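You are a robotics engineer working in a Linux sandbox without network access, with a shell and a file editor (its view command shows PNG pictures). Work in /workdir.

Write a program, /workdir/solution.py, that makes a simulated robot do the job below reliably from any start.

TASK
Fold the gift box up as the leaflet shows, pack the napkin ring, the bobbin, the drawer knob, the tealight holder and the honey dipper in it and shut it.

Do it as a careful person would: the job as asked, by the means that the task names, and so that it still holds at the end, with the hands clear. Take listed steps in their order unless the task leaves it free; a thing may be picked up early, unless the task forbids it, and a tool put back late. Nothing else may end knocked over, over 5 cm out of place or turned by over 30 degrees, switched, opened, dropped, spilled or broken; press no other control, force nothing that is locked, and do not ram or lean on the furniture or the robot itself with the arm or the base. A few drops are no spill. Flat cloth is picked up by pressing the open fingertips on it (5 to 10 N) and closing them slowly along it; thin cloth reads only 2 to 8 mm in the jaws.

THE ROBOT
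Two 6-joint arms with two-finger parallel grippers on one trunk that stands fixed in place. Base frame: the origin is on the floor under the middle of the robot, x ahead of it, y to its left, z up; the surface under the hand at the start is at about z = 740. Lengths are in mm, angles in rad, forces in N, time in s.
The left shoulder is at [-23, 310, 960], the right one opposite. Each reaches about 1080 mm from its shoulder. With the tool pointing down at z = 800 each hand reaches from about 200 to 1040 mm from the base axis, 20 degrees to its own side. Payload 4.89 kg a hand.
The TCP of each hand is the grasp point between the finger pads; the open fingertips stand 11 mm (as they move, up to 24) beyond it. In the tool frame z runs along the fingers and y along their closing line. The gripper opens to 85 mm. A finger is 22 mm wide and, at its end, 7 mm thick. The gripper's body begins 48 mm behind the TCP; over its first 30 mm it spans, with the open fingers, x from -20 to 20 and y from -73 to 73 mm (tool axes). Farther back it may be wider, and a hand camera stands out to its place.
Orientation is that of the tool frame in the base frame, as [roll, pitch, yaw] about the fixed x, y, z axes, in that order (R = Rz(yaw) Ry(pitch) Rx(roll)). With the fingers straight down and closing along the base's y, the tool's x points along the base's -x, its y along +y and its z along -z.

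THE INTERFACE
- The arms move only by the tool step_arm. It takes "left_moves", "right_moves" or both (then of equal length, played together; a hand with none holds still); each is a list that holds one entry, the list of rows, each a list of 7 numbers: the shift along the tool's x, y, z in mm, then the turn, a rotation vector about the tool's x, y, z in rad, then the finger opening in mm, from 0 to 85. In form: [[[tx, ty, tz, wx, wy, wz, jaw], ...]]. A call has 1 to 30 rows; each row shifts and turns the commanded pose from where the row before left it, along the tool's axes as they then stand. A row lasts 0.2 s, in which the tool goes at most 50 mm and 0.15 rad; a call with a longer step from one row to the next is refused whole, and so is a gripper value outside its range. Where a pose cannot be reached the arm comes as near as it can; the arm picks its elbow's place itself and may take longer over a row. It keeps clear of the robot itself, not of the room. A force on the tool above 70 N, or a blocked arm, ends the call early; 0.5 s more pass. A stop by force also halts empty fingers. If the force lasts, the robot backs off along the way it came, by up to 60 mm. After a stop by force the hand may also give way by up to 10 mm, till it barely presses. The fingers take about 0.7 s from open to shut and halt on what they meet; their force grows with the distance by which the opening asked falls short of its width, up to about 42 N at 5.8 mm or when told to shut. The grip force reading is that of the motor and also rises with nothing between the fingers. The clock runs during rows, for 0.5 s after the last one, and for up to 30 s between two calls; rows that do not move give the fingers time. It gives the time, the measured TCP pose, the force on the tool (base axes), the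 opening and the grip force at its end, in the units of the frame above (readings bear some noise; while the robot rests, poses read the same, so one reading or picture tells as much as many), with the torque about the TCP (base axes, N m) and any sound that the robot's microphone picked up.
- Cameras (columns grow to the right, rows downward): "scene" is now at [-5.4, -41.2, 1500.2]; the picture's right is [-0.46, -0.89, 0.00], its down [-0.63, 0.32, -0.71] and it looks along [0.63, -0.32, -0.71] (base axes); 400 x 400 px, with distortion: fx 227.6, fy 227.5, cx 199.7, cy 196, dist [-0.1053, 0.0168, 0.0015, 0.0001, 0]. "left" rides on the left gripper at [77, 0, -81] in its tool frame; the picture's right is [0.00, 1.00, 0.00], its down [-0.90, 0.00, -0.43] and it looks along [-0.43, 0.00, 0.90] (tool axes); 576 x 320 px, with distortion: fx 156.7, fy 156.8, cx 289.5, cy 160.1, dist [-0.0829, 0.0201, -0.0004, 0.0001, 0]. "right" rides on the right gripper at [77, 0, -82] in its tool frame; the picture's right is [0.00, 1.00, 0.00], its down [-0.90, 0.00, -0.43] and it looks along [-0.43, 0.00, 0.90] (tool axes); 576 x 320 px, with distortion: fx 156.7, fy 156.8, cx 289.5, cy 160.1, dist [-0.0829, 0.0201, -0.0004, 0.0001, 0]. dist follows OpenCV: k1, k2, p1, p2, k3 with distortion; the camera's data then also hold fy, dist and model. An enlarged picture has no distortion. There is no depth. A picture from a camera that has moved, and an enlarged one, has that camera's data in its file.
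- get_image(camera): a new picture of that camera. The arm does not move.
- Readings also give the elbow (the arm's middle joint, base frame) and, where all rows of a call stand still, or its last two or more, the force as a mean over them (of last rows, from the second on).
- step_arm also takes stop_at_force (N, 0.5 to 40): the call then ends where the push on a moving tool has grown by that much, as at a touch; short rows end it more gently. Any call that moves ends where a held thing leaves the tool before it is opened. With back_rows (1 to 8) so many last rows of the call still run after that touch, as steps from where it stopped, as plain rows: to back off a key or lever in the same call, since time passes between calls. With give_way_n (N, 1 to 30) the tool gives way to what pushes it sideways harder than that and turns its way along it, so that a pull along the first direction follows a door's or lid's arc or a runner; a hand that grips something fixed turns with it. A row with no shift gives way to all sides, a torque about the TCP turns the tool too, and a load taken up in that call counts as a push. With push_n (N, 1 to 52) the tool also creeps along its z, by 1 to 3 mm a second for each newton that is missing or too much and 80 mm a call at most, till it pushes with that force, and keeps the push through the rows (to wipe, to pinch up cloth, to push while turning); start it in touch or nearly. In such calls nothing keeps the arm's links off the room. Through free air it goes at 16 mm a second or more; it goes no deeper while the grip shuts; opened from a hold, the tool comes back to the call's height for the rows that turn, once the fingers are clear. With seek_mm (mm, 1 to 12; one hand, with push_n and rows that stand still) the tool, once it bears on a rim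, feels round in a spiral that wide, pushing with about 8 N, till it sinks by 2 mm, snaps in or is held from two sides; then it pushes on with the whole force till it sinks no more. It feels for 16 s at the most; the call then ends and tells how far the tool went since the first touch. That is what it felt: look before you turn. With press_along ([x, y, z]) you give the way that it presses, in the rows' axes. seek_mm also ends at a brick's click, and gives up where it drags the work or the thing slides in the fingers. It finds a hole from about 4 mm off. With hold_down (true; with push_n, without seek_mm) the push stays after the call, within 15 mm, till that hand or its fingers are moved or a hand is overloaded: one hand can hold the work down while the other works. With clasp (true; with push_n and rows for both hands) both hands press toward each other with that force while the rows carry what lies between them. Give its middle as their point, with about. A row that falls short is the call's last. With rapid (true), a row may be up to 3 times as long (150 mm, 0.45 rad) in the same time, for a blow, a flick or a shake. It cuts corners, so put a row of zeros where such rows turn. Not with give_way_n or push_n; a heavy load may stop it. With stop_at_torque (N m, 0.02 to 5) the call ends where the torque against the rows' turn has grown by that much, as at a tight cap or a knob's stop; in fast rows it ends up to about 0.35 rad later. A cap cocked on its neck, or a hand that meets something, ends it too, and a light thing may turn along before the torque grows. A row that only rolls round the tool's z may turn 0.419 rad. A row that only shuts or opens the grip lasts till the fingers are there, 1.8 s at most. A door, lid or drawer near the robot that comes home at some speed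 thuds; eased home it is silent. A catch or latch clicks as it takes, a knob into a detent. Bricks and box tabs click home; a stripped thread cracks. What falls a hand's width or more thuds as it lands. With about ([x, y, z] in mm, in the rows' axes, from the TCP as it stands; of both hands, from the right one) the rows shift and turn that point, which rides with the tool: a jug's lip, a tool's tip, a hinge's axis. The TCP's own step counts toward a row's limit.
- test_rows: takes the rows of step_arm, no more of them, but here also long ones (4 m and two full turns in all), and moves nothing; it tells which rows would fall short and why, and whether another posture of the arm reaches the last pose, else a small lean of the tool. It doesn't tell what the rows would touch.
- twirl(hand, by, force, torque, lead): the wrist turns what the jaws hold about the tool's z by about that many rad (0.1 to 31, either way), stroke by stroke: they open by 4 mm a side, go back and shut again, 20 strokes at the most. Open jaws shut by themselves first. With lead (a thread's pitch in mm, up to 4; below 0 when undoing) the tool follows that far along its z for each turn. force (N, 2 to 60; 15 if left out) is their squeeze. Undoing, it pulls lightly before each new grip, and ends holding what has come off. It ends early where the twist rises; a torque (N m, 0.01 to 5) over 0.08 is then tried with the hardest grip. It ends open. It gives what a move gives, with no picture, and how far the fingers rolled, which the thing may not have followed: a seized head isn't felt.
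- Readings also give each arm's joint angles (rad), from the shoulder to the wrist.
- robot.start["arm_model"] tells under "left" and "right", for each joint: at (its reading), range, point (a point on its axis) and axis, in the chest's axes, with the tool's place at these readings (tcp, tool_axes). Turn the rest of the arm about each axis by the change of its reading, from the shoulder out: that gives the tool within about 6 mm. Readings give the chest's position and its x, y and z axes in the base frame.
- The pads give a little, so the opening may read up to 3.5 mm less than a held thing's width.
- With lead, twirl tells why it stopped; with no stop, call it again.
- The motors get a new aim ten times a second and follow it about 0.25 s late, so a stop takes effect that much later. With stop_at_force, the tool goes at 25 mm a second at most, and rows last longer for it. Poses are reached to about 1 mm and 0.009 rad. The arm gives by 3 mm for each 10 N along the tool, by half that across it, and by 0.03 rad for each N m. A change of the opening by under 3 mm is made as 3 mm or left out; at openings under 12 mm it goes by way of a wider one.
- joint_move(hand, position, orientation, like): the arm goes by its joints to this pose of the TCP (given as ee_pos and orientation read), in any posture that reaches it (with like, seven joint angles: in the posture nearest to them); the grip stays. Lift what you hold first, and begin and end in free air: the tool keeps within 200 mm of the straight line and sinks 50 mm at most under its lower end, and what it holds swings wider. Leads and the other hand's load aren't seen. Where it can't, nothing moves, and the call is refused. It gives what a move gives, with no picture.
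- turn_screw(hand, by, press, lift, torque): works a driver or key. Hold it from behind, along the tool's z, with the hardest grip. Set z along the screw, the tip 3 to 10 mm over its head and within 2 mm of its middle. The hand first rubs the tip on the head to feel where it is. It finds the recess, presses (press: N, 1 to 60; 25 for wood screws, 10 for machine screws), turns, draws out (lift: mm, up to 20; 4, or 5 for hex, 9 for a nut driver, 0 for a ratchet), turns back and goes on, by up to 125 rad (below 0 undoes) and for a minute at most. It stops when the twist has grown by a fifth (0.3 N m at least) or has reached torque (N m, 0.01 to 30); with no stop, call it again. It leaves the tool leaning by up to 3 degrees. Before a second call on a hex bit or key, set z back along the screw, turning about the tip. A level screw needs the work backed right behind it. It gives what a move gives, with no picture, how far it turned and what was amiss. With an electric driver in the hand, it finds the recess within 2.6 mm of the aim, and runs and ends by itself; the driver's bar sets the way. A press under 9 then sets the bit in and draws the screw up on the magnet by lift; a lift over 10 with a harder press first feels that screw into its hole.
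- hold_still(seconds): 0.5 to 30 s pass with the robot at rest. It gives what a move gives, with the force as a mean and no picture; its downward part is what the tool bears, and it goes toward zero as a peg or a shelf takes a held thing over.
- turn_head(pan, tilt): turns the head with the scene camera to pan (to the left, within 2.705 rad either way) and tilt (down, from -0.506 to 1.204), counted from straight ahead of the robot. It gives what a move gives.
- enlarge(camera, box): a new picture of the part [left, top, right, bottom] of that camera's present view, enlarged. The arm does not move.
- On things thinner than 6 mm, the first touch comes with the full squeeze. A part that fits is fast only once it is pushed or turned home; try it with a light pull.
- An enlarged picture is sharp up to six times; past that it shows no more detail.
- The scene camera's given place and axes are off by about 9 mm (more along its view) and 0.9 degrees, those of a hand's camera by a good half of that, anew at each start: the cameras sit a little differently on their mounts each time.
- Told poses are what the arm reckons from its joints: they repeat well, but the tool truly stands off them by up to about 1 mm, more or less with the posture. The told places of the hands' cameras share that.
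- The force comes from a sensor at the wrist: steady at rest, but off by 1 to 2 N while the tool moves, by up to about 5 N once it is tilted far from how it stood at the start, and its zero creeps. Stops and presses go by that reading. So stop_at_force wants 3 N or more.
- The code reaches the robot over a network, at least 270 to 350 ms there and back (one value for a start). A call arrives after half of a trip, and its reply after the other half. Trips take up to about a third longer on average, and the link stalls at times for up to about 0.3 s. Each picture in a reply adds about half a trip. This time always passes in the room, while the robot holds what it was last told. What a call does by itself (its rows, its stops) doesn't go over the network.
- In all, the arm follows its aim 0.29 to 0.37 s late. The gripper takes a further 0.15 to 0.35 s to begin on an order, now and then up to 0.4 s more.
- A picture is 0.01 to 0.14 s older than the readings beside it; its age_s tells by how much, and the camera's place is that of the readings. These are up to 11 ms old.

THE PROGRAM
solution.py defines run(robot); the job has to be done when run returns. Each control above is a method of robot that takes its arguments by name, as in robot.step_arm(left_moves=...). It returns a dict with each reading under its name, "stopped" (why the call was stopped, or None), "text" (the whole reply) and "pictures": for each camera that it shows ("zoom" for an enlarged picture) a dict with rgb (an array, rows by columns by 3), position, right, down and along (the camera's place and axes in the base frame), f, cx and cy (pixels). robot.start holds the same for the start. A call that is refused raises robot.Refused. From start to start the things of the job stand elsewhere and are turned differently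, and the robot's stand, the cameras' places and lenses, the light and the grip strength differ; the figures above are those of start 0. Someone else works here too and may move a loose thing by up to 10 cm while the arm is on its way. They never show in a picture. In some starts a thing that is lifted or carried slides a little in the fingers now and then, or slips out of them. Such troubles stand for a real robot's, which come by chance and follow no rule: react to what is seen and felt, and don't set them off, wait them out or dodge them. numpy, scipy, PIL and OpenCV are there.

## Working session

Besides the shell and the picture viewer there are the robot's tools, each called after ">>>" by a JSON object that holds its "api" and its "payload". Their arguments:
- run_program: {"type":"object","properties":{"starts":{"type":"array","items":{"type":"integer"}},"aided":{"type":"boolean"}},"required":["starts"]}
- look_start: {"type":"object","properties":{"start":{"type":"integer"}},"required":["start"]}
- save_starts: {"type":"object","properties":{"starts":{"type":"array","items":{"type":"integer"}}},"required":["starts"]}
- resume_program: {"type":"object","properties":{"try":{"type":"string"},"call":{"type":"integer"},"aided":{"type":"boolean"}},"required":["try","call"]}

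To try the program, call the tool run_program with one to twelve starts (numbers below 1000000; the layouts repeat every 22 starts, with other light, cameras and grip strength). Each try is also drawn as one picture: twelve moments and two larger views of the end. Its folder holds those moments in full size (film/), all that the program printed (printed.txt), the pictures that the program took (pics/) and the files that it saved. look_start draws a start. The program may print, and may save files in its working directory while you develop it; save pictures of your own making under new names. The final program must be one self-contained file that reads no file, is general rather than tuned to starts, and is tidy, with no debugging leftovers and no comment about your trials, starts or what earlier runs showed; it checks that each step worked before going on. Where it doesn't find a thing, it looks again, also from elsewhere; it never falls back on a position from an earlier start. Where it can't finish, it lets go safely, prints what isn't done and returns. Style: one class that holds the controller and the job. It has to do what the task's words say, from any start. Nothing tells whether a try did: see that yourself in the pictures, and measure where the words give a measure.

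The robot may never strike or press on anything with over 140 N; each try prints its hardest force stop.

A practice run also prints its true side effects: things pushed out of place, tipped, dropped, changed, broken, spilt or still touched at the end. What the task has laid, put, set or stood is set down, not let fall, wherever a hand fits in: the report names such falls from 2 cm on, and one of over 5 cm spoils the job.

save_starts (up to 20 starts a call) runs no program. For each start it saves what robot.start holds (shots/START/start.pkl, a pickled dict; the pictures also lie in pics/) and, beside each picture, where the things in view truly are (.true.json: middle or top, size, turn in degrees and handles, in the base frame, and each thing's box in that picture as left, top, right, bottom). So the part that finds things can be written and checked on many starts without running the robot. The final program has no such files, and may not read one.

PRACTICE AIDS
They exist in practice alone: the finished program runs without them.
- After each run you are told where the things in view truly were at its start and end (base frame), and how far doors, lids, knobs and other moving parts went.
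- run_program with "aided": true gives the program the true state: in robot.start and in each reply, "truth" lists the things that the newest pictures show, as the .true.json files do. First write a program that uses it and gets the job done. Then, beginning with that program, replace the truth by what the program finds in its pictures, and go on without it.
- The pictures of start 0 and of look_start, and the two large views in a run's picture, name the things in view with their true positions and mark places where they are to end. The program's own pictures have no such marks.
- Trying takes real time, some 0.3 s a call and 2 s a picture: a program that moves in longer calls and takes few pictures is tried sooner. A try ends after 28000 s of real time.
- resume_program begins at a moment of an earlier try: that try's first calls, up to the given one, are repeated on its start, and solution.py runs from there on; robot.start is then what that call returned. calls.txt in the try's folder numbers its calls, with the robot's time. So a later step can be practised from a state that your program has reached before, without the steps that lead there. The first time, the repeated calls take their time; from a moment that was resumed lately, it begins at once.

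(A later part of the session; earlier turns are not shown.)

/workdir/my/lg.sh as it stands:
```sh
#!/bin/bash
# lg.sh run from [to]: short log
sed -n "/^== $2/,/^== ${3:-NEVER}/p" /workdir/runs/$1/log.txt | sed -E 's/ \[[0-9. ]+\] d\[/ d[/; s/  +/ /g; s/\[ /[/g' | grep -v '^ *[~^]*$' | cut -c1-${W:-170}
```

```bash
cd /workdir/src; sed -n 228,246p c_fold.py; sed -n 1,100p d_move.py
```

```text
        hand, back, front = self.approach(move)
        other, axes, at = OTHER[hand], fronts[front], functools.partial(behind, backs[back])
        self.stroke(other, (30, backing(axes)))
        self.stroke(hand, (25, *back_ways[back][1:3], *[at(a, 165) for a in range(33, 106, 9)]),
                    (14, *[at(*step) for step in ((108, 65), (117, 65), (126, 65), (135, 66), (145, 67), (155, 68), (162, 69))]),
                    (6, at(164, 69)))
        self.S('over')
        self.stroke(other, (20, shifted(backing(axes), -35 * Y), shifted(tucking(axes, 72, 50), 5 * UP - 40 * Y), tucking(axes, 72, 50)),
                    (6, *[tucking(axes, 72, a) for a in (65, 80, 92, 100, 108)]))
        self.S('tucked')
        lids = (74, 76, 78, 79, 80, 81)
        self.play({hand: [at(92 + lid, 69) for lid in lids], other: [tucking(axes, lid, 108) for lid in lids]})
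        self.S('in')
        self.stroke(other, (8, shifted(self.aimed(other), -22 * Y)), (25, pressing(axes, -130, 105), pressing(axes, -75, 105)),
                    (8, pressing(axes, -75, 50)))
        self.S('home')
        self.play({h: between(self.aimed(h), [shifted(self.aimed(h), 60 * UP)], 12) for h in HANDS})
        self.folds.update({"back wall": 90, "lid flap": 90})
        self.inspect({"lid": 90}, 0)

    # ----- moving the things and the blank -----

    def thing(self, name):
        """A thing's centre and heading in the box's frame."""
        centre, heading = self.things[name]
        return (centre - self.origin) @ self.axes, heading - heading_of(self.axes[:, 0])

    def grips(self, name, floor):
        """Tool axes for taking a thing, with how far the TCP then is from its centre and what the lean costs."""
        length, width = THINGS[name][:2]
        grips = []
        for heading, tilt, way in itertools.product(range(0, 360, 20), (0, 15, 25, 35, 45), (1, -1)):
            axes = leaning(heading, tilt, 90 - 90 * way)
            if length > width:
                axes = tool_axes(axes[:, 2], x=way * level(self.thing(name)[1]))
            if abs(axes[2, 1]) < 0.35 and (tilt or (heading == 0 if length > width else way > 0)):
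                tip = floor + 2.5 + 11 * abs(axes[2, 0]) + (width / 2 + 12) * abs(axes[2, 1])
                aim = floor + (10 if length > width else 15)
                offset = (aim - 13) * UP + axes[:, 2] * ((tip - aim) / axes[2, 2] - TIP)
                grips.append((axes, offset, tilt / 6 + 15 * abs(axes[2, 1])))
        return grips

    def plan_carry(self, name, places):
        """A hand with the poses in which it takes a thing and sets it down at one of the places (centre, headings, cost)."""
        centre, heading = self.thing(name)
        width, obstacles = THINGS[name][1], self.obstacles(without=name)
        floor = CARD * (sample(distance_from(footprint(self.folds, self.origin, self.axes)), cell_of(self.things[name][0][None, None]))[0, 0] < 30)
        grips = self.grips(name, floor)
        takes = [(centre + offset, axes, min(85, width + 24)) for axes, offset, _ in grips]
        choices = [(min(room, 12) - grips[k][2] - 0.5 * effort, hand, k)
                   for hand in HANDS for k, _, room, effort in self.workable(hand, [[hover(pose, 85), pose] for pose in takes], obstacles)]
        for _, hand, k in sorted(choices, reverse=True)[:25]:
            axes, offset, _ = grips[k]
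            options = [(place, turn(UP, angle - heading), cost) for place, angles, cost in places for angle in angles]
            sets = [(place - floor * UP + rotation @ offset, rotation @ axes, width + 7) for place, rotation, _ in options]
            start = self.joints(hand, [takes[k]])[0]
            found = [(min(room, 10) - options[j][2] - 0.7 * np.abs(self.joints(hand, [sets[j]])[0] - start).max(), j)
                     for j, _, room, _ in self.workable(hand, [[hover(pose, 85), pose] for pose in sets], obstacles)]
            if found:
                j = max(found)[1]
                return hand, takes[k], sets[j], heading_of(options[j][1] @ level(heading)), options[j][0]
        raise Trouble(f"no hand can take the {name} to its place")

    def carry(self, name, places):
        """Takes a thing and sets it down at one of the places; returns whether it got there."""
        self.let_go()
        for _ in range(5):
            hand, take, put, heading, place = self.plan_carry(name, places())
            self.travel({hand: hover(take, 85), OTHER[hand]: self.resting(OTHER[hand])})
            moved = self.refind(name, [self.look(hand)])
            self.S('refind %s %.1f %s' % (name, moved, self.note))
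            if moved < 4:
                break
            if moved == np.inf:
                self.find_things([name])
        else:
            return False
        shut = (*take[:2], 0)
        if self.stroke(hand, (30, hover(take, 32))) or self.stroke(hand, (5, take), stop_at_force=6):
            self.stroke(hand, (20, hover(take, 85)))
            return False
        self.stroke(hand, (5, shut, shut), (8, shifted(shut, 16 * UP)), (25, hover(shut, 85)))
        width = self.reading[hand + "_opening"]
        self.S('lifted')
        del self.things[name]
        try:
            if width > 5:
                self.travel({hand: hover((*put[:2], 0), 85)})
        finally:
            held = self.reading[hand + "_opening"] > 5
            self.things[name] = self.origin + self.axes @ place, heading + heading_of(self.axes[:, 0])
        if held:
            self.stroke(hand, (20, shifted((*put[:2], 0), 14 * UP)))
            self.stroke(hand, (3, shifted((*put[:2], 0), -4 * UP)), stop_at_force=3)
            self.S('down')
            held = self.reading[hand + "_opening"] > 5
            here = (*self.pose(hand)[:2], min(85, self.reading[hand + "_opening"] + 12))
            self.stroke(hand, (5, here, here, here), (10, shifted(here, 30 * UP)), (30, hover(here, 85)), (30, (*hover(here, 85)[:2], 85)))
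        if held and place[2] > 14:
            self.peer(); self.S('set %s %s' % (name, ((self.truth[name]['centre'] - self.things[name][0]) @ self.axes)))
            return True
        if not held or self.refind(name, [self.look(hand)]) == np.inf:
            self.find_things([name])
        self.S('set %s' % (self.thing(name),))
        return np.linalg.norm(self.thing(name)[0] - place) < 25

    def peer(self):
        return self.view_of(np.zeros(3), 235, wide=Y)

    def gap_to_others(self, name, centre, heading):
        """How far a thing at this place in the box's frame would stay from the other things."""
        ends, radius = capsule_of(name, centre, heading)
        others = [capsule_of(other, *self.thing(other)) for other in self.things if other != name]
        return gaps(ends[None], np.array([radius]), np.array([c[0] for c in others]), np.array([c[1] for c in others]))

    def least_of(self, field, name, centre, heading):
        """The least value of a map of distances under a thing at this place in the box's frame."""
        ends, radius = capsule_of(name, centre, heading)
        return sample(field, cell_of(np.linspace(*ends, 3) @ self.axes.T + self.origin)[None]).min() - radius
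```

```bash
cd /workdir; tail -25 runs/068_start3/log.txt | cut -c1-220; echo; W=200 my/lg.sh 068_start19 front RW
```

```text
lifted   #23 41.4 L [  80.9 -164.1  110.5] F [ 0 -1  0] j44 d[0.4 1.3] 0.1 
down     #26 47.2 L [ -44.6 -314.7   28.2] F [-1 -1  1] j44 d[0.4 1.3] 0.1 
set (array([ -41.4, -314.9,   13. ]), 51.44925524655017) #28 50.8 L [ -44.2 -314.8  107. ] F [ 0 -1  0] j85 d[0.4 1.3] 0.1 
refind honey dipper 6.1 [0.3757145086535067] #30 55.9 R [-140.9 -209.3  105.7] F [ 0 -1  0] j47 d[0.4 1.3] 0.1 
refind honey dipper 2.0 [0.25210190776213415] #32 58.2 R [-137.2 -211.6  106.3] F [0 0 0] j47 d[0.4 1.3] 0.1 
lifted   #35 65.3 R [-137.4 -212.2  109.1] F [0 0 0] j14 d[0.4 1.3] 0.1 
down     #38 71.2 R [-112.4 -337.    26.3] F [0 0 1] j14 d[0.5 1.2] 0.1 
set (array([-111.2, -336.2,   13. ]), 131.144407529265) #40 75.4 R [-111.7 -336.9  108.4] F [0 0 0] j85 d[0.5 1.2] 0.1 
Traceback (most recent call last):
  File "solution.py", line 1576, in run
    if go: s.mark(label); f()
                          ~^^
  File "solution.py", line 1457, in place_blank
    self.clear_zone(np.max([footprint({}, *place) for place in places], 0))
    ~~~~~~~~~~~~~~~^^^^^^^^^^^^^^^^^^^^^^^^^^^^^^^^^^^^^^^^^^^^^^^^^^^^^^^^
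  File "solution.py", line 1375, in clear_zone
    self.carry(name, functools.partial(places, name))
    ~~~~~~~~~~^^^^^^^^^^^^^^^^^^^^^^^^^^^^^^^^^^^^^^^
  File "solution.py", line 1302, in carry
    hand, take, put, heading, place = self.plan_carry(name, places())
                                      ~~~~~~~~~~~~~~~^^^^^^^^^^^^^^^^
  File "solution.py", line 1296, in plan_carry
    raise Trouble(f"no hand can take the {name} to its place")
<run_path>.Trouble: no hand can take the bobbin to its place


== front #130 t=308 cpu=16
plan right 1 spot [0. 75.] az 80 tilt 25 room 24 cpu 0.6
 fit [132, 133] ok [(191, 201), (74, 111)] d[0.5 -1.6] -0.1 | LBE 88(82) RFE 82(77)
over hold #134 316.2 L [1.1 78.6 29. ] F [1 0 -1] j0 R [-0.5 -220.2 101.6] F [0 0 0] j0 d[0.8 -0.8] -0.2 
held [0.5 -0.3 -2.7] #135 317.8 hold30 R [-0.8 -220.2 101.7] F [0 0 0] j0 d[0.8 -0.8] -0.2 
floor -2.4 #137 321.9 hold38 R [-0.8 -220.9 24.1] F [-1 1 2] j0 d[0.8 -1.2] -0.2 
push #139 325.2 hold39 R [1. -213.4 24.1] F [1 -17 3] j0 d[1.6 -0.7] -0.4 
t45 #140 327.4 hold38 R [1. -199.1 58.5] F [0 -13 7] j0 d[1.7 -0.7] -0.4 WT=17 IW=31
rest #141 329.4 hold39 R [-0.1 -218.7 26.3] F [0 0 0] j0 d[1.8 -0.6] -0.4 WT=4 IW=12
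up #142 336.3 hold38 R [1. -111.5 93.6] F [-1 -2 2] j0 d[2.1 -0.7] -0.5 LFE=89 RS=84 FW=87 WT=8 IW=17 RFE=89
over #143 340.1 hold36 R [1. -74. 79.2] F [0 -4 7] j0 d[2.2 -0.7] -0.4 LFE=103 FW=92 WT=54 IW=33 RFE=107
down #144 342.8 hold41 R [1.3 -75. 59.3] F [0 6 10] j0 d[2.1 -0.7] -0.5 LFE=91 RS=90 WT=98 IW=50 RFE=90 tab [31.8 6.3]
off #146 350.9 hold40 R [1.1 -144. 140.6] F [0 0 0] j0 d[2.5 -1.7] -0.5 LS=90 LFE=88 FW=51 WT=56 IW=27
 fit [149] ok [(326, 329)] d[-0.1 -3.4] -0.2 FW 50(51)+-1.3 | LBE 88(82) LFE 75(88) RFE 82(88)
 fit [149] ok [(324, 327)] d[-0.1 -3.4] -0.2 FW 50(51)+-1.3 | LBE 88(82) LFE 75(88) RFE 82(88)
== roll #149 t=355 cpu=17
plan right 0 spot [0. 50.] az 20 tilt 35 room 24 cpu 0.6
 fit [151, 152] ok [(209, 258), (303, 315)] d[0.2 -1.5] -0.2 | LBE 88(82) LFE 75(88) RFE 82(88)
over hold #153 362.1 L [4.1 50.7 31.4] F [2 0 -1] j0 R [1.6 -156.1 116.6] F [1 -2 -1] j85 d[-0.2 -3.3] -0.1 RFE=88
held [-0.2 -1.1 -0.2] #154 363.8 hold37 R [0.9 -155.7 117.3] F [1 -2 -1] j85 d[-0.2 -3.6] -0.2 
on #155 368.1 hold42 R [0.6 -95.5 75.9] F [0 -7 2] j56 d[0.4 -3.5] -0.2 LFE=90 FW=90 RFE=90
rolled #156 372.0 hold42 R [1.1 -88.2 49.4] F [-3 -7 10] j33 d[0.5 -3.2] -0.2 WT=97 IW=43 tab [37.9 10.7]
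nipped #158 377.6 hold41 R [1. -95.2 50.8] F [-3 2 9] j20 d[0.9 -3.2] -0.3 WT=85 IW=76 tab [22.2 3.5]
sheared #159 379.5 hold41 R [1.2 -93.1 51.5] F [-3 1 11] j22 d[0.9 -3.2] -0.3 LFE=92 RFE=92 tab [21.9 3.4]
open #160 384.7 hold42 R [0.2 -96.5 45.9] F [-1 3 0] j30 d[1.1 -3.5] -0.4 LFE=90 FW=87 WT=80 IW=70 RFE=90 tab [30.7 9.8]
pressed #161 389.5 hold40 R [0.6 -96.3 74.9] F [-6 0 22] j0 d[1.1 -3.5] -0.4 LFE=88 FW=51 WT=62 IW=60 RFE=88
off #162 391.4 hold41 R [0.4 -96.6 114.2] F [0 0 0] j0 d[1.1 -3.6] -0.4 WT=56 IW=48
 fit [166] ok [(309, 374)] d[0.3 -0.7] -0.1 FW 88(51)+-3.5 | LBE 88(82) WT 90(56) IW 90(48)
 fit [166] ok [(357, 379)] d[0.3 -0.6] -0.1 FW 46(51)+-2.6 | LBE 88(82) WT 90(56) IW 90(48)
clicks 0
== RW #166 t=399 cpu=18
```

```bash
cd /workdir; W=200 my/lg.sh 068_start10 "right back ear" RW; echo; grep -n '!' runs/068_start19/log.txt runs/068_start10/log.txt runs/068_start0/log.txt | cut -c1-260
```

```text
== right back ear #120 t=293 cpu=13
plan left 0 spot [0. -70.] az 220 tilt 25 room 24 cpu 0.4
 fit [122, 123] ok [(159, 163), (322, 338)] d[-1. -0.9] 0.1 | LFE 83(76)
over hold #124 301.9 L [63.1 28.4 98.9] F [0 0 1] j0 R [-1. -69.2 30.5] F [-1 -2 0] j0 d[-2.2 -0.3] 0.1 
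held [-0.8 0.8 0.3] #125 303.5 L [62.6 28.6 99.4] F [0 0 0] j0 hold27 d[-49.8 1.4] -11.9 
top #127 313.1 L [69.6 67.4 40.6] F [-5 4 0] j0 hold34 d[-39.5 5.5] -17.0 RBE=-35 RS=81
off #128 318.2 L [128. 70.7 98.2] F [0 0 -1] j0 hold34 d[-39.4 5.6] -17.1 RS=84
 fit [131] FAILED [(35, 458)] d[-40. 5.2] -17.2 RBE 89(-36)+-8.0 RS 90(84)+-2.2 | LFE 83(76)
 fit [131] FAILED [(48, 484)] d[-40. 5.2] -17.2 RBE -6(-36)+-3.2 RS 120(84)+-7.7 | LFE 83(76)
 fit [131] ok [(377, 402)] d[-1.9 -1.4] 0.0 RBE 89(-36)+-7.6 RS 85(84)+-0.7 | LFE 83(76)
 fit [131] ok [(409, 437)] d[-1.9 -1.4] 0.0 RBE -35(-36)+-1.0 RS 85(84)+-0.7 | LFE 83(76)
== left back ear #131 t=326 cpu=14
plan left 1 spot [0. -70.] az 280 tilt 25 room 24 cpu 0.6
 fit [133, 134] ok [(253, 280), (286, 331)] d[-0.8 -1.6] 0.1 | LFE 83(76)
over hold #135 335.3 L [-64.1 28.5 98.6] F [0 -1 1] j0 R [1.1 -73.5 30.3] F [-1 -2 1] j0 d[-1.9 -1.5] 0.0 
held [0.2 0.3 -1.8] #136 336.9 L [-63.8 28.7 99.3] F [0 0 -1] j0 hold27 d[-1.9 -1.5] 0.0 
top #138 346.6 L [-71.1 66.2 41.8] F [1 0 0] j0 hold35 d[-1.6 -1.3] 0.0 LBE=157 LS=87
off #139 351.7 L [-128. 70.1 98.2] F [0 0 -1] j0 hold35 d[-1.6 -1.2] 0.1 LBE=85 LS=90
 fit [142] ok [(408, 433)] d[-1.9 -1.2] 0.0 LBE 89(85)+-7.6 LS 91(90)+-0.5 | LFE 83(76)
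 fit [142] ok [(407, 432)] d[-1.9 -1.2] 0.0 LBE 92(85)+-7.7 LS 91(90)+-0.5 | LFE 83(76)
== front #142 t=359 cpu=15
plan right 0 spot [0. 75.] az 0 tilt 25 room 24 cpu 0.4
 fit [144, 145] ok [(237, 272), (77, 94)] d[-0.5 -0.6] 0.1 | LBE 92(85) LFE 83(76)
over hold #146 367.6 L [-0.1 75.3 31.4] F [0 0 -1] j0 R [-1.8 -216.9 101.2] F [0 0 0] j0 d[-1.9 -1.2] 0.0 
held [0.1 0.3 0.9] #147 369.2 hold36 R [-2.5 -217.1 101.7] F [0 0 0] j0 d[-1.5 -1.4] 0.1 
floor -1.5 #149 374.0 hold39 R [0.4 -221.3 25. ] F [-1 0 2] j0 d[-1.6 -1.5] 0.0 
push #151 377.2 hold39 R [0. -213.2 25. ] F [-2 -21 3] j0 d[-1.3 -0.9] 0.1 
t45 #152 379.5 hold39 R [0.2 -199.8 59.4] F [-2 -16 9] j0 d[-0.9 -0.4] 0.0 WT=16 IW=30
rest #153 381.6 hold39 R [0. -218.7 26.3] F [0 0 0] j0 d[-0.9 -0.4] 0.0 WT=2 IW=11
up #154 388.4 hold38 R [-0.2 -111.3 94. ] F [-1 -2 3] j0 d[-0.5 -0.5] -0.2 RS=82 FW=87 LFE=89 WT=7 IW=16 RFE=89
over #155 392.2 hold38 R [1.1 -74.6 81.9] F [0 -7 9] j0 d[-0.2 -0.7] -0.2 FW=94 LFE=116 WT=55 IW=26 RFE=121
down #156 394.8 hold39 R [1. -74.6 78.9] F [-8 1 41] j0 d[-0.2 -0.6] -0.2 IW=33
off #158 403.0 hold41 R [-0.1 -143.9 140. ] F [0 0 0] j0 d[-0.1 -0.9] -0.0 LS=86 RS=86 FW=52 LFE=118 WT=36 IW=15 RFE=84
 fit [161] ok [(336, 395)] d[-1.4 -1.9] 0.4 FW 48(52)+-1.5 | LBE 92(85) LS 91(86) WT 57(36) IW 28(15) RFE 77(84)
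 fit [161] ok [(333, 391)] d[-1.4 -1.9] 0.4 FW 48(52)+-1.5 | LBE 92(85) LS 91(86) WT 57(36) IW 28(15) RFE 77(84)
== roll #161 t=410 cpu=16
plan right 0 spot [40. 75.] az 340 tilt 25 room 24 cpu 0.4
 fit [163, 164] ok [(210, 230), (379, 415)] d[0.3 -3.2] 0.1 | LBE 92(85) LS 91(86) WT 57(36) IW 28(15) RFE 77(84)
over hold #165 418.5 L [38.2 74.4 31.9] F [0 0 -1] j0 R [-1.1 -156. 114.8] F [-1 -4 0] j85 d[-1.2 -1.9] 0.2 LFE=84
held [0.1 -0.6 -0.5] #166 420.1 hold35 R [-1.8 -155.9 115.6] F [-1 -3 0] j85 d[-1.2 -1.9] 0.2 
on #167 425.5 hold42 R [-0.7 -95.5 77.7] F [0 -5 3] j56 d[-0.6 -1.6] 0.2 FW=88 LFE=89 RFE=89
rolled #168 429.3 hold41 R [-0.3 -86.3 58.3] F [-2 0 19] j48 d[-0.6 -1.6] 0.2 FW=81 WT=29 IW=91
nipped #170 434.8 hold41 R [-0. -87.8 58.3] F [0 16 14] j47 d[-0.4 -1.9] 0.0 WT=25 IW=95
sheared #171 437.4 hold41 R [0. -86.9 54.9] F [3 16 8] j47 d[-0.1 -2.4] 0.2 RS=88 IW=102
open #172 443.1 hold41 R [-0.7 -99.8 50.7] F [-1 -5 7] j42 d[-0.1 -2.5] 0.0 FW=77 WT=13 IW=62
 ! 444.7 stops so far: 1, the hardest at 70 N stopped in row 2 (left hand): the force on the tool passed its limit at 70 N (the readings are from after the stop); the commanded pose is now the measure
pressed #173 444.7 hold4 R [-0.5 -98.3 83.6] F [0 -1 0] j46 d[0.3 -2.6] 0.0 RS=90 FW=50 LFE=86 WT=31 IW=55 RFE=88
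 ! 446.4 stops so far: 1, the hardest at 70 N
off #174 446.4 hold4 R [-0.1 -97.8 113.4] F [0 0 -1] j0 d[0.3 -2.6] 0.0 FW=52 WT=34 IW=59
 ! 448.0 stops so far: 1, the hardest at 70 N
 ! 452.7 stops so far: 1, the hardest at 70 N
 fit [177] ok [(346, 413)] d[-1.4 -1.4] 0.2 FW 95(52)+-1.8 | LBE 92(85) RS 85(90) WT 90(34) IW 90(59)
 fit [177] ok [(391, 412)] d[-1.3 -1.2] 0.3 FW 36(52)+-4.2 | LBE 92(85) RS 85(90) WT 90(34) IW 90(59)
 WRONG {'front wall': (36, 52.5)}
clicks 0
== RW #177 t=453 cpu=17

runs/068_start19/log.txt:186:   ! 662.1 stops so far: 1, the hardest at 175 N stopped in row 7 (left hand): the force on the tool passed its limit at 175 N (the readings are from after the stop); the commanded pose is now the measured one
runs/068_start19/log.txt:188:   ! 666.1 stops so far: 1, the hardest at 175 N
runs/068_start10/log.txt:110:   ! 444.7 stops so far: 1, the hardest at 70 N stopped in row 2 (left hand): the force on the tool passed its limit at 70 N (the readings are from after the stop); the commanded pose is now the measured one
runs/068_start10/log.txt:112:   ! 446.4 stops so far: 1, the hardest at 70 N
runs/068_start10/log.txt:114:   ! 448.0 stops so far: 1, the hardest at 70 N
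runs/068_start10/log.txt:115:   ! 452.7 stops so far: 1, the hardest at 70 N
runs/068_start10/log.txt:122:   ! 459.2 stops so far: 1, the hardest at 70 N
runs/068_start10/log.txt:124:   ! 462.4 stops so far: 1, the hardest at 70 N
runs/068_start10/log.txt:126:   ! 464.1 stops so far: 1, the hardest at 70 N
runs/068_start10/log.txt:128:   ! 466.8 stops so far: 1, the hardest at 70 N
runs/068_start10/log.txt:129:   ! 468.6 stops so far: 1, the hardest at 70 N
runs/068_start10/log.txt:131:   ! 470.7 stops so far: 1, the hardest at 70 N
runs/068_start10/log.txt:132:   ! 472.3 stops so far: 1, the hardest at 70 N
runs/068_start10/log.txt:134:   ! 474.6 stops so far: 1, the hardest at 70 N
runs/068_start10/log.txt:136:   ! 476.4 stops so far: 1, the hardest at 70 N
runs/068_start10/log.txt:138:   ! 482.3 stops so far: 1, the hardest at 70 N
runs/068_start10/log.txt:140:   ! 484.2 stops so far: 1, the hardest at 70 N
runs/068_start10/log.txt:141:   ! 487.3 stops so far: 1, the hardest at 70 N
runs/068_start10/log.txt:143:   ! 488.9 stops so far: 1, the hardest at 70 N
runs/068_start10/log.txt:144:   ! 495.3 stops so far: 1, the hardest at 70 N
runs/068_start10/log.txt:149:   ! 502.0 stops so far: 1, the hardest at 70 N
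runs/068_start10/log.txt:151:   ! 505.3 stops so far: 1, the hardest at 70 N
runs/068_start10/log.txt:153:   ! 507.0 stops so far: 1, the hardest at 70 N
runs/068_start10/log.txt:155:   ! 509.7 stops so far: 1, the hardest at 70 N
runs/068_start10/log.txt:156:   ! 511.5 stops so far: 1, the hardest at 70 N
runs/068_start10/log.txt:158:   ! 513.6 stops so far: 1, the hardest at 70 N
runs/068_start10/log.txt:159:   ! 514.9 stops so far: 1, the hardest at 70 N
runs/068_start10/log.txt:161:   ! 517.1 stops so far: 1, the hardest at 70 N
runs/068_start10/log.txt:163:   ! 519.0 stops so far: 1, the hardest at 70 N
runs/068_start10/log.txt:165:   ! 523.8 stops so far: 1, the hardest at 70 N
runs/068_start10/log.txt:167:   ! 526.3 stops so far: 1, the hardest at 70 N
runs/068_start10/log.txt:169:   ! 527.9 stops so far: 1, the hardest at 70 N
runs/068_start10/log.txt:170:   ! 534.3 stops so far: 1, the hardest at 70 N
runs/068_start10/log.txt:175:   ! 541.0 stops so far: 1, the hardest at 70 N
runs/068_start10/log.txt:177:   ! 544.3 stops so far: 1, the hardest at 70 N
runs/068_start10/log.txt:179:   ! 546.0 stops so far: 1, the hardest at 70 N
runs/068_start10/log.txt:181:   ! 548.7 stops so far: 1, the hardest at 70 N
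runs/068_start10/log.txt:183:   ! 550.7 stops so far: 1, the hardest at 70 N
runs/068_start10/log.txt:184:   ! 552.2 stops so far: 1, the hardest at 70 N
runs/068_start10/log.txt:186:   ! 554.5 stops so far: 1, the hardest at 70 N
runs/068_start10/log.txt:188:   ! 556.3 stops so far: 1, the hardest at 70 N
runs/068_start10/log.txt:190:   ! 562.2 stops so far: 1, the hardest at 70 N
runs/068_start10/log.txt:192:   ! 564.0 stops so far: 1, the hardest at 70 N
runs/068_start10/log.txt:193:   ! 567.1 stops so far: 1, the hardest at 70 N
runs/068_start10/log.txt:195:   ! 568.7 stops so far: 1, the hardest at 70 N
runs/068_start10/log.txt:196:   ! 571.9 stops so far: 1, the hardest at 70 N
runs/068_start10/log.txt:197:   ! 577.8 stops so far: 1, the hardest at 70 N
runs/068_start10/log.txt:202:   ! 583.5 stops so far: 1, the hardest at 70 N
runs/068_start10/log.txt:204:   ! 586.7 stops so far: 1, the hardest at 70 N
runs/068_start10/log.txt:206:   ! 588.5 stops so far: 1, the hardest at 70 N
runs/068_start10/log.txt:208:   ! 592.4 stops so far: 1, the hardest at 70 N
runs/068_start10/log.txt:210:   ! 596.2 stops so far: 1, the hardest at 70 N
runs/068_start10/log.txt:212:   ! 600.1 stops so far: 1, the hardest at 70 N
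runs/068_start10/log.txt:213:   ! 604.2 stops so far: 1, the hardest at 70 N
runs/068_start10/log.txt:215:   ! 605.8 stops so far: 1, the hardest at 70 N
runs/068_start10/log.txt:216:   ! 611.6 stops so far: 1, the hardest at 70 N
runs/068_start10/log.txt:220:   ! 614.0 stops so far: 1, the hardest at 70 N
runs/068_start10/log.txt:222:   ! 617.2 stops so far: 1, the hardest at 70 N
runs/068_start10/log.txt:224:   ! 619.5 stops so far: 1, the hardest at 70 N
runs/068_start10/log.txt:226:   ! 621.8 stops so far: 1, the hardest at 70 N
runs/068_start10/log.txt:227:   ! 624.0 stops so far: 1, the hardest at 70 N
runs/068_start10/log.txt:228:   ! 627.2 stops so far: 1, the hardest at 70 N
runs/068_start10/log.txt:230:   ! 630.1 stops so far: 1, the hardest at 70 N
runs/068_start10/log.txt:231:   ! 631.9 stops so far: 1, the hardest at 70 N
runs/068_start10/log.txt:232:   ! 634.2 stops so far: 1, the hardest at 70 N
runs/068_start10/log.txt:234:   ! 638.2 stops so far: 1, the hardest at 70 N
runs/068_start10/log.txt:235:   ! 641.3 stops so far: 1, the hardest at 70 N
runs/068_start10/log.txt:238:   ! 644.6 stops so far: 1, the hardest at 70 N
runs/068_start10/log.txt:240:   ! 646.6 stops so far: 1, the hardest at 70 N
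runs/068_start10/log.txt:241:   ! 648.5 stops so far: 1, the hardest at 70 N
runs/068_start10/log.txt:242:   ! 651.5 stops so far: 1, the hardest at 70 N
runs/068_start10/log.txt:244:   ! 654.2 stops so far: 1, the hardest at 70 N
runs/068_start10/log.txt:245:   ! 656.0 stops so far: 1, the hardest at 70 N
runs/068_start10/log.txt:246:   ! 658.2 stops so far: 1, the hardest at 70 N
runs/068_start10/log.txt:248:   ! 661.9 stops so far: 1, the hardest at 70 N
runs/068_start10/log.txt:249:   ! 663.8 stops so far: 1, the hardest at 70 N
runs/068_start10/log.txt:252:   ! 667.8 stops so far: 1, the hardest at 70 N
runs/068_start10/log.txt:254:   ! 671.0 stops so far: 1, the hardest at 70 N
runs/068_start10/log.txt:256:   ! 673.0 stops so far: 1, the hardest at 70 N
runs/068_start10/log.txt:257:   ! 675.0 stops so far: 1, the hardest at 70 N
runs/068_start10/log.txt:258:   ! 678.1 stops so far: 1, the hardest at 70 N
runs/068_start10/log.txt:260:   ! 680.6 stops so far: 1, the hardest at 70 N
runs/068_start10/log.txt:261:   ! 682.4 stops so far: 1, the hardest at 70 N
runs/068_start10/log.txt:262:   ! 684.7 stops so far: 1, the hardest at 70 N
runs/068_start10/log.txt:264:   ! 688.3 stops so far: 1, the hardest at 70 N
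runs/068_start10/log.txt:265:   ! 690.0 stops so far: 1, the hardest at 70 N
runs/068_start10/log.txt:268:   ! 693.3 stops so far: 1, the hardest at 70 N
runs/068_start10/log.txt:270:   ! 695.6 stops so far: 1, the hardest at 70 N
runs/068_start10/log.txt:272:   ! 697.6 stops so far: 1, the hardest at 70 N
runs/068_start10/log.txt:273:   ! 699.9 stops so far: 1, the hardest at 70 N
runs/068_start10/log.txt:274:   ! 702.9 stops so far: 1, the hardest at 70 N
runs/068_start10/log.txt:276:   ! 705.5 stops so far: 1, the hardest at 70 N
runs/068_start10/log.txt:277:   ! 707.4 stops so far: 1, the hardest at 70 N
runs/068_start10/log.txt:278:   ! 709.7 stops so far: 1, the hardest at 70 N
runs/068_start10/log.txt:280:   ! 714.2 stops so far: 1, the hardest at 70 N
runs/068_start10/log.txt:281:   ! 716.5 stops so far: 1, the hardest at 70 N
runs/068_start10/log.txt:284:   ! 719.6 stops so far: 1, the hardest at 70 N
runs/068_start10/log.txt:286:   ! 721.8 stops so far: 1, the hardest at 70 N
runs/068_start10/log.txt:288:   ! 723.9 stops so far: 1, the hardest at 70 N
runs/068_start10/log.txt:289:   ! 726.1 stops so far: 1, the hardest at 70 N
runs/068_start10/log.txt:290:   ! 729.2 stops so far: 1, the hardest at 70 N
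runs/068_start10/log.txt:292:   ! 731.5 stops so far: 1, the hardest at 70 N
runs/068_start10/log.txt:293:   ! 733.3 stops so far: 1, the hardest at 70 N
runs/068_start10/log.txt:294:   ! 735.5 stops so far: 1, the hardest at 70 N
runs/068_start10/log.txt:296:   ! 739.4 stops so far: 1, the hardest at 70 N
runs/068_start10/log.txt:297:   ! 741.5 stops so far: 1, the hardest at 70 N
runs/068_start10/log.txt:301:   ! 745.9 stops so far: 1, the hardest at 70 N
runs/068_start10/log.txt:302:   ! 750.3 stops so far: 1, the hardest at 70 N
runs/068_start10/log.txt:304:   ! 753.3 stops so far: 1, the hardest at 70 N
runs/068_start10/log.txt:305:   ! 760.4 stops so far: 1, the hardest at 70 N
runs/068_start10/log.txt:306:   ! 764.1 stops so far: 1, the hardest at 70 N
runs/068_start10/log.txt:308:   ! 765.4 stops so far: 1, the hardest at 70 N stopped in row 3 (left hand): the held thing left the tool; the commanded pose is now the measured one
runs/068_start10/log.txt:309:   ! 766.7 stops so far: 1, the hardest at 70 N
runs/068_start10/log.txt:310:   ! 770.3 stops so far: 1, the hardest at 70 N
runs/068_start10/log.txt:312:   ! 772.5 stops so far: 1, the hardest at 70 N
runs/068_start10/log.txt:314:   ! 776.8 stops so far: 1, the hardest at 70 N
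runs/068_start10/log.txt:316:   ! 778.8 stops so far: 1, the hardest at 70 N
runs/068_start10/log.txt:317:   ! 783.5 stops so far: 1, the hardest at 70 N
runs/068_start10/log.txt:318:   ! 786.6 stops so far: 1, the hardest at 70 N
runs/068_start10/log.txt:322:   ! 789.9 stops so far: 1, the hardest at 70 N
runs/068_start0/log.txt:88:   ! 309.7 stops so far: 1, the hardest at 81 N stopped in row 8 (right hand): the force on the tool passed its limit at 81 N (the readings are from after the stop); the commanded pose is now the measured one
runs/068_start0/log.txt:90:   ! 314.5 stops so far: 1, the hardest at 81 N
runs/068_start0/log.txt:91:   ! 317.4 stops so far: 1, the hardest at 81 N
runs/068_start0/log.txt:93:   ! 319.0 stops so far: 1, the hardest at 81 N
runs/068_start0/log.txt:94:   ! 321.6 stops so far: 1, the hardest at 81 N
runs/068_start0/log.txt:99:   ! 325.0 stops so far: 1, the hardest at 81 N
runs/068_start0/log.txt:101:   ! 327.9 stops so far: 1, the hardest at 81 N
runs/068_start0/log.txt:103:   ! 329.4 stops so far: 1, the hardest at 81 N
runs/068_start0/log.txt:105:   ! 333.8 stops so far: 1, the hardest at 81 N
runs/068_start0/log.txt:107:   ! 339.2 stops so far: 1, the hardest at 81 N stopped in row 14 (right hand): the held thing left the tool; the commanded pose is now the measured one
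runs/068_start0/log.txt:108:   ! 340.4 stops so far: 1, the hardest at 81 N
runs/068_start0/log.txt:110:   ! 343.2 stops so far: 1, the hardest at 81 N
runs/068_start0/log.txt:111:   ! 345.7 stops so far: 1, the hardest at 81 N
runs/068_start0/log.txt:113:   ! 347.5 stops so far: 1, the hardest at 81 N
runs/068_start0/log.txt:115:   ! 353.7 heard: click, click stops so far: 1, the hardest at 81 N
runs/068_start0/log.txt:117:   ! 358.3 stops so far: 1, the hardest at 81 N
runs/068_start0/log.txt:119:   ! 360.0 stops so far: 1, the hardest at 81 N
runs/068_start0/log.txt:121:   ! 361.6 stops so far: 1, the hardest at 81 N
runs/068_start0/log.txt:122:   ! 365.4 stops so far: 1, the hardest at 81 N
runs/068_start0/log.txt:123:   ! 367.1 stops so far: 1, the hardest at 81 N
runs/068_start0/log.txt:129:   ! 372.4 stops so far: 1, the hardest at 81 N
runs/068_start0/log.txt:131:   ! 375.3 stops so far: 1, the hardest at 81 N
runs/068_start0/log.txt:133:   ! 376.9 stops so far: 1, the hardest at 81 N
runs/068_start0/log.txt:135:   ! 379.5 stops so far: 1, the hardest at 81 N
runs/068_start0/log.txt:136:   ! 381.4 stops so far: 1, the hardest at 81 N
runs/068_start0/log.txt:138:   ! 383.4 stops so far: 1, the hardest at 81 N
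runs/068_start0/log.txt:139:   ! 384.5 stops so far: 1, the hardest at 81 N
runs/068_start0/log.txt:141:   ! 386.7 stops so far: 1, the hardest at 81 N
runs/068_start0/log.txt:143:   ! 388.4 stops so far: 1, the hardest at 81 N
runs/068_start0/log.txt:145:   ! 394.2 stops so far: 1, the hardest at 81 N
runs/068_start0/log.txt:147:   ! 396.0 stops so far: 1, the hardest at 81 N
runs/068_start0/log.txt:148:   ! 398.9 stops so far: 1, the hardest at 81 N
runs/068_start0/log.txt:150:   ! 400.5 stops so far: 1, the hardest at 81 N
runs/068_start0/log.txt:151:   ! 404.8 stops so far: 1, the hardest at 81 N
runs/068_start0/log.txt:156:   ! 410.3 stops so far: 1, the hardest at 81 N
runs/068_start0/log.txt:158:   ! 413.1 stops so far: 1, the hardest at 81 N
runs/068_start0/log.txt:160:   ! 414.7 stops so far: 1, the hardest at 81 N
runs/068_start0/log.txt:162:   ! 417.3 stops so far: 1, the hardest at 81 N
runs/068_start0/log.txt:163:   ! 419.4 stops so far: 1, the hardest at 81 N
runs/068_start0/log.txt:165:   ! 421.3 stops so far: 1, the hardest at 81 N
runs/068_start0/log.txt:166:   ! 422.6 stops so far: 1, the hardest at 81 N
runs/068_start0/log.txt:168:   ! 424.8 stops so far: 1, the hardest at 81 N
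runs/068_start0/log.txt:170:   ! 426.6 stops so far: 1, the hardest at 81 N
runs/068_start0/log.txt:172:   ! 431.3 stops so far: 1, the hardest at 81 N
runs/068_start0/log.txt:174:   ! 433.7 stops so far: 1, the hardest at 81 N
runs/068_start0/log.txt:176:   ! 435.2 stops so far: 1, the hardest at 81 N
runs/068_start0/log.txt:177:   ! 439.8 stops so far: 1, the hardest at 81 N
runs/068_start0/log.txt:182:   ! 445.7 stops so far: 1, the hardest at 81 N
runs/068_start0/log.txt:184:   ! 448.5 stops so far: 1, the hardest at 81 N
runs/068_start0/log.txt:186:   ! 450.1 stops so far: 1, the hardest at 81 N
runs/068_start0/log.txt:188:   ! 456.6 stops so far: 1, the hardest at 81 N
runs/068_start0/log.txt:190:   ! 458.4 stops so far: 1, the hardest at 81 N
runs/068_start0/log.txt:191:   ! 461.3 stops so far: 1, the hardest at 81 N
runs/068_start0/log.txt:193:   ! 462.9 stops so far: 1, the hardest at 81 N
runs/068_start0/log.txt:194:   ! 466.7 stops so far: 1, the hardest at 81 N
runs/068_start0/log.txt:199:   ! 470.9 stops so far: 1, the hardest at 81 N
runs/068_start0/log.txt:200:   ! 473.6 stops so far: 1, the hardest at 81 N
runs/068_start0/log.txt:202:   ! 476.5 stops so far: 1, the hardest at 81 N
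runs/068_start0/log.txt:204:   ! 478.0 stops so far: 1, the hardest at 81 N
runs/068_start0/log.txt:206:   ! 481.0 stops so far: 1, the hardest at 81 N
runs/068_start0/log.txt:208:   ! 484.7 stops so far: 1, the hardest at 81 N
runs/068_start0/log.txt:210:   ! 488.5 stops so far: 1, the hardest at 81 N
runs/068_start0/log.txt:211:   ! 493.4 stops so far: 1, the hardest at 81 N
runs/068_start0/log.txt:213:   ! 494.9 stops so far: 1, the hardest at 81 N
runs/068_start0/log.txt:214:   ! 497.7 stops so far: 1, the hardest at 81 N
runs/068_start0/log.txt:218:   ! 499.9 stops so far: 1, the hardest at 81 N
runs/068_start0/log.txt:220:   ! 504.2 stops so far: 1, the hardest at 81 N
runs/068_start0/log.txt:222:   ! 506.0 stops so far: 1, the hardest at 81 N
runs/068_start0/log.txt:223:   ! 508.1 stops so far: 1, the hardest at 81 N
runs/068_start0/log.txt:224:   ! 511.1 stops so far: 1, the hardest at 81 N
runs/068_start0/log.txt:226:   ! 514.0 stops so far: 1, the hardest at 81 N
runs/068_start0/log.txt:227:   ! 515.8 stops so far: 1, the hardest at 81 N
runs/068_start0/log.txt:228:   ! 518.0 stops so far: 1, the hardest at 81 N
runs/068_start0/log.txt:230:   ! 522.1 stops so far: 1, the hardest at 81 N
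runs/068_start0/log.txt:231:   ! 523.7 stops so far: 1, the hardest at 81 N
runs/068_start0/log.txt:234:   ! 526.9 stops so far: 1, the hardest at 81 N
runs/068_start0/log.txt:236:   ! 528.7 stops so far: 1, the hardest at 81 N
runs/068_start0/log.txt:237:   ! 530.5 stops so far: 1, the hardest at 81 N
runs/068_start0/log.txt:238:   ! 533.4 stops so far: 1, the hardest at 81 N
runs/068_start0/log.txt:240:   ! 536.0 stops so far: 1, the hardest at 81 N
runs/068_start0/log.txt:241:   ! 537.7 stops so far: 1, the hardest at 81 N
runs/068_start0/log.txt:242:   ! 539.8 stops so far: 1, the hardest at 81 N
runs/068_start0/log.txt:244:   ! 543.5 stops so far: 1, the hardest at 81 N
runs/068_start0/log.txt:245:   ! 545.3 stops so far: 1, the hardest at 81 N
runs/068_start0/log.txt:248:   ! 548.6 stops so far: 1, the hardest at 81 N
runs/068_start0/log.txt:250:   ! 550.4 stops so far: 1, the hardest at 81 N
runs/068_start0/log.txt:251:   ! 552.4 stops so far: 1, the hardest at 81 N
runs/068_start0/log.txt:252:   ! 555.3 stops so far: 1, the hardest at 81 N
runs/068_start0/log.txt:254:   ! 557.9 stops so far: 1, the hardest at 81 N
runs/068_start0/log.txt:255:   ! 559.6 stops so far: 1, the hardest at 81 N
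runs/068_start0/log.txt:256:   ! 561.9 stops so far: 1, the hardest at 81 N
runs/068_start0/log.txt:258:   ! 565.9 stops so far: 1, the hardest at 81 N
runs/068_start0/log.txt:259:   ! 567.5 stops so far: 1, the hardest at 81 N
runs/068_start0/log.txt:262:   ! 570.5 stops so far: 1, the hardest at 81 N
runs/068_start0/log.txt:264:   ! 572.3 stops so far: 1, the hardest at 81 N
runs/068_start0/log.txt:265:   ! 574.5 stops so far: 1, the hardest at 81 N
runs/068_start0/log.txt:266:   ! 577.4 stops so far: 1, the hardest at 81 N
runs/068_start0/log.txt:268:   ! 579.8 stops so far: 1, the hardest at 81 N
runs/068_start0/log.txt:269:   ! 581.5 stops so far: 1, the hardest at 81 N
runs/068_start0/log.txt:270:   ! 583.7 stops so far: 1, the hardest at 81 N
runs/068_start0/log.txt:272:   ! 587.7 stops so far: 1, the hardest at 81 N
runs/068_start0/log.txt:273:   ! 589.7 stops so far: 1, the hardest at 81 N
runs/068_start0/log.txt:276:   ! 592.9 stops so far: 1, the hardest at 81 N
runs/068_start0/log.txt:278:   ! 594.7 stops so far: 1, the hardest at 81 N
runs/068_start0/log.txt:279:   ! 596.6 stops so far: 1, the hardest at 81 N
runs/068_start0/log.txt:280:   ! 599.6 stops so far: 1, the hardest at 81 N
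runs/068_start0/log.txt:282:   ! 601.7 stops so far: 1, the hardest at 81 N
runs/068_start0/log.txt:283:   ! 603.5 stops so far: 1, the hardest at 81 N
runs/068_start0/log.txt:284:   ! 605.6 stops so far: 1, the hardest at 81 N
runs/068_start0/log.txt:286:   ! 609.4 stops so far: 1, the hardest at 81 N
runs/068_start0/log.txt:287:   ! 611.2 stops so far: 1, the hardest at 81 N
runs/068_start0/log.txt:291:   ! 614.0 stops so far: 1, the hardest at 81 N
runs/068_start0/log.txt:293:   ! 616.5 stops so far: 1, the hardest at 81 N
runs/068_start0/log.txt:294:   ! 623.5 stops so far: 1, the hardest at 81 N
runs/068_start0/log.txt:295:   ! 626.4 stops so far: 1, the hardest at 81 N
runs/068_start0/log.txt:297:   ! 630.4 stops so far: 1, the hardest at 81 N
runs/068_start0/log.txt:299:   ! 632.5 stops so far: 1, the hardest at 81 N
runs/068_start0/log.txt:301:   ! 636.6 stops so far: 2, the hardest at 89 N stopped in row 16 (right hand): the force on the tool passed its limit at 89 N (the readings are from after the stop); the commanded pose is now the measured one
runs/068_start0/log.txt:303:   ! 638.7 stops so far: 2, the hardest at 89 N
runs/068_start0/log.txt:304:   ! 640.8 stops so far: 2, the hardest at 89 N
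runs/068_start0/log.txt:305:   ! 644.3 stops so far: 2, the hardest at 89 N
runs/068_start0/log.txt:310:   ! 647.6 stops so far: 2, the hardest at 89 N
```

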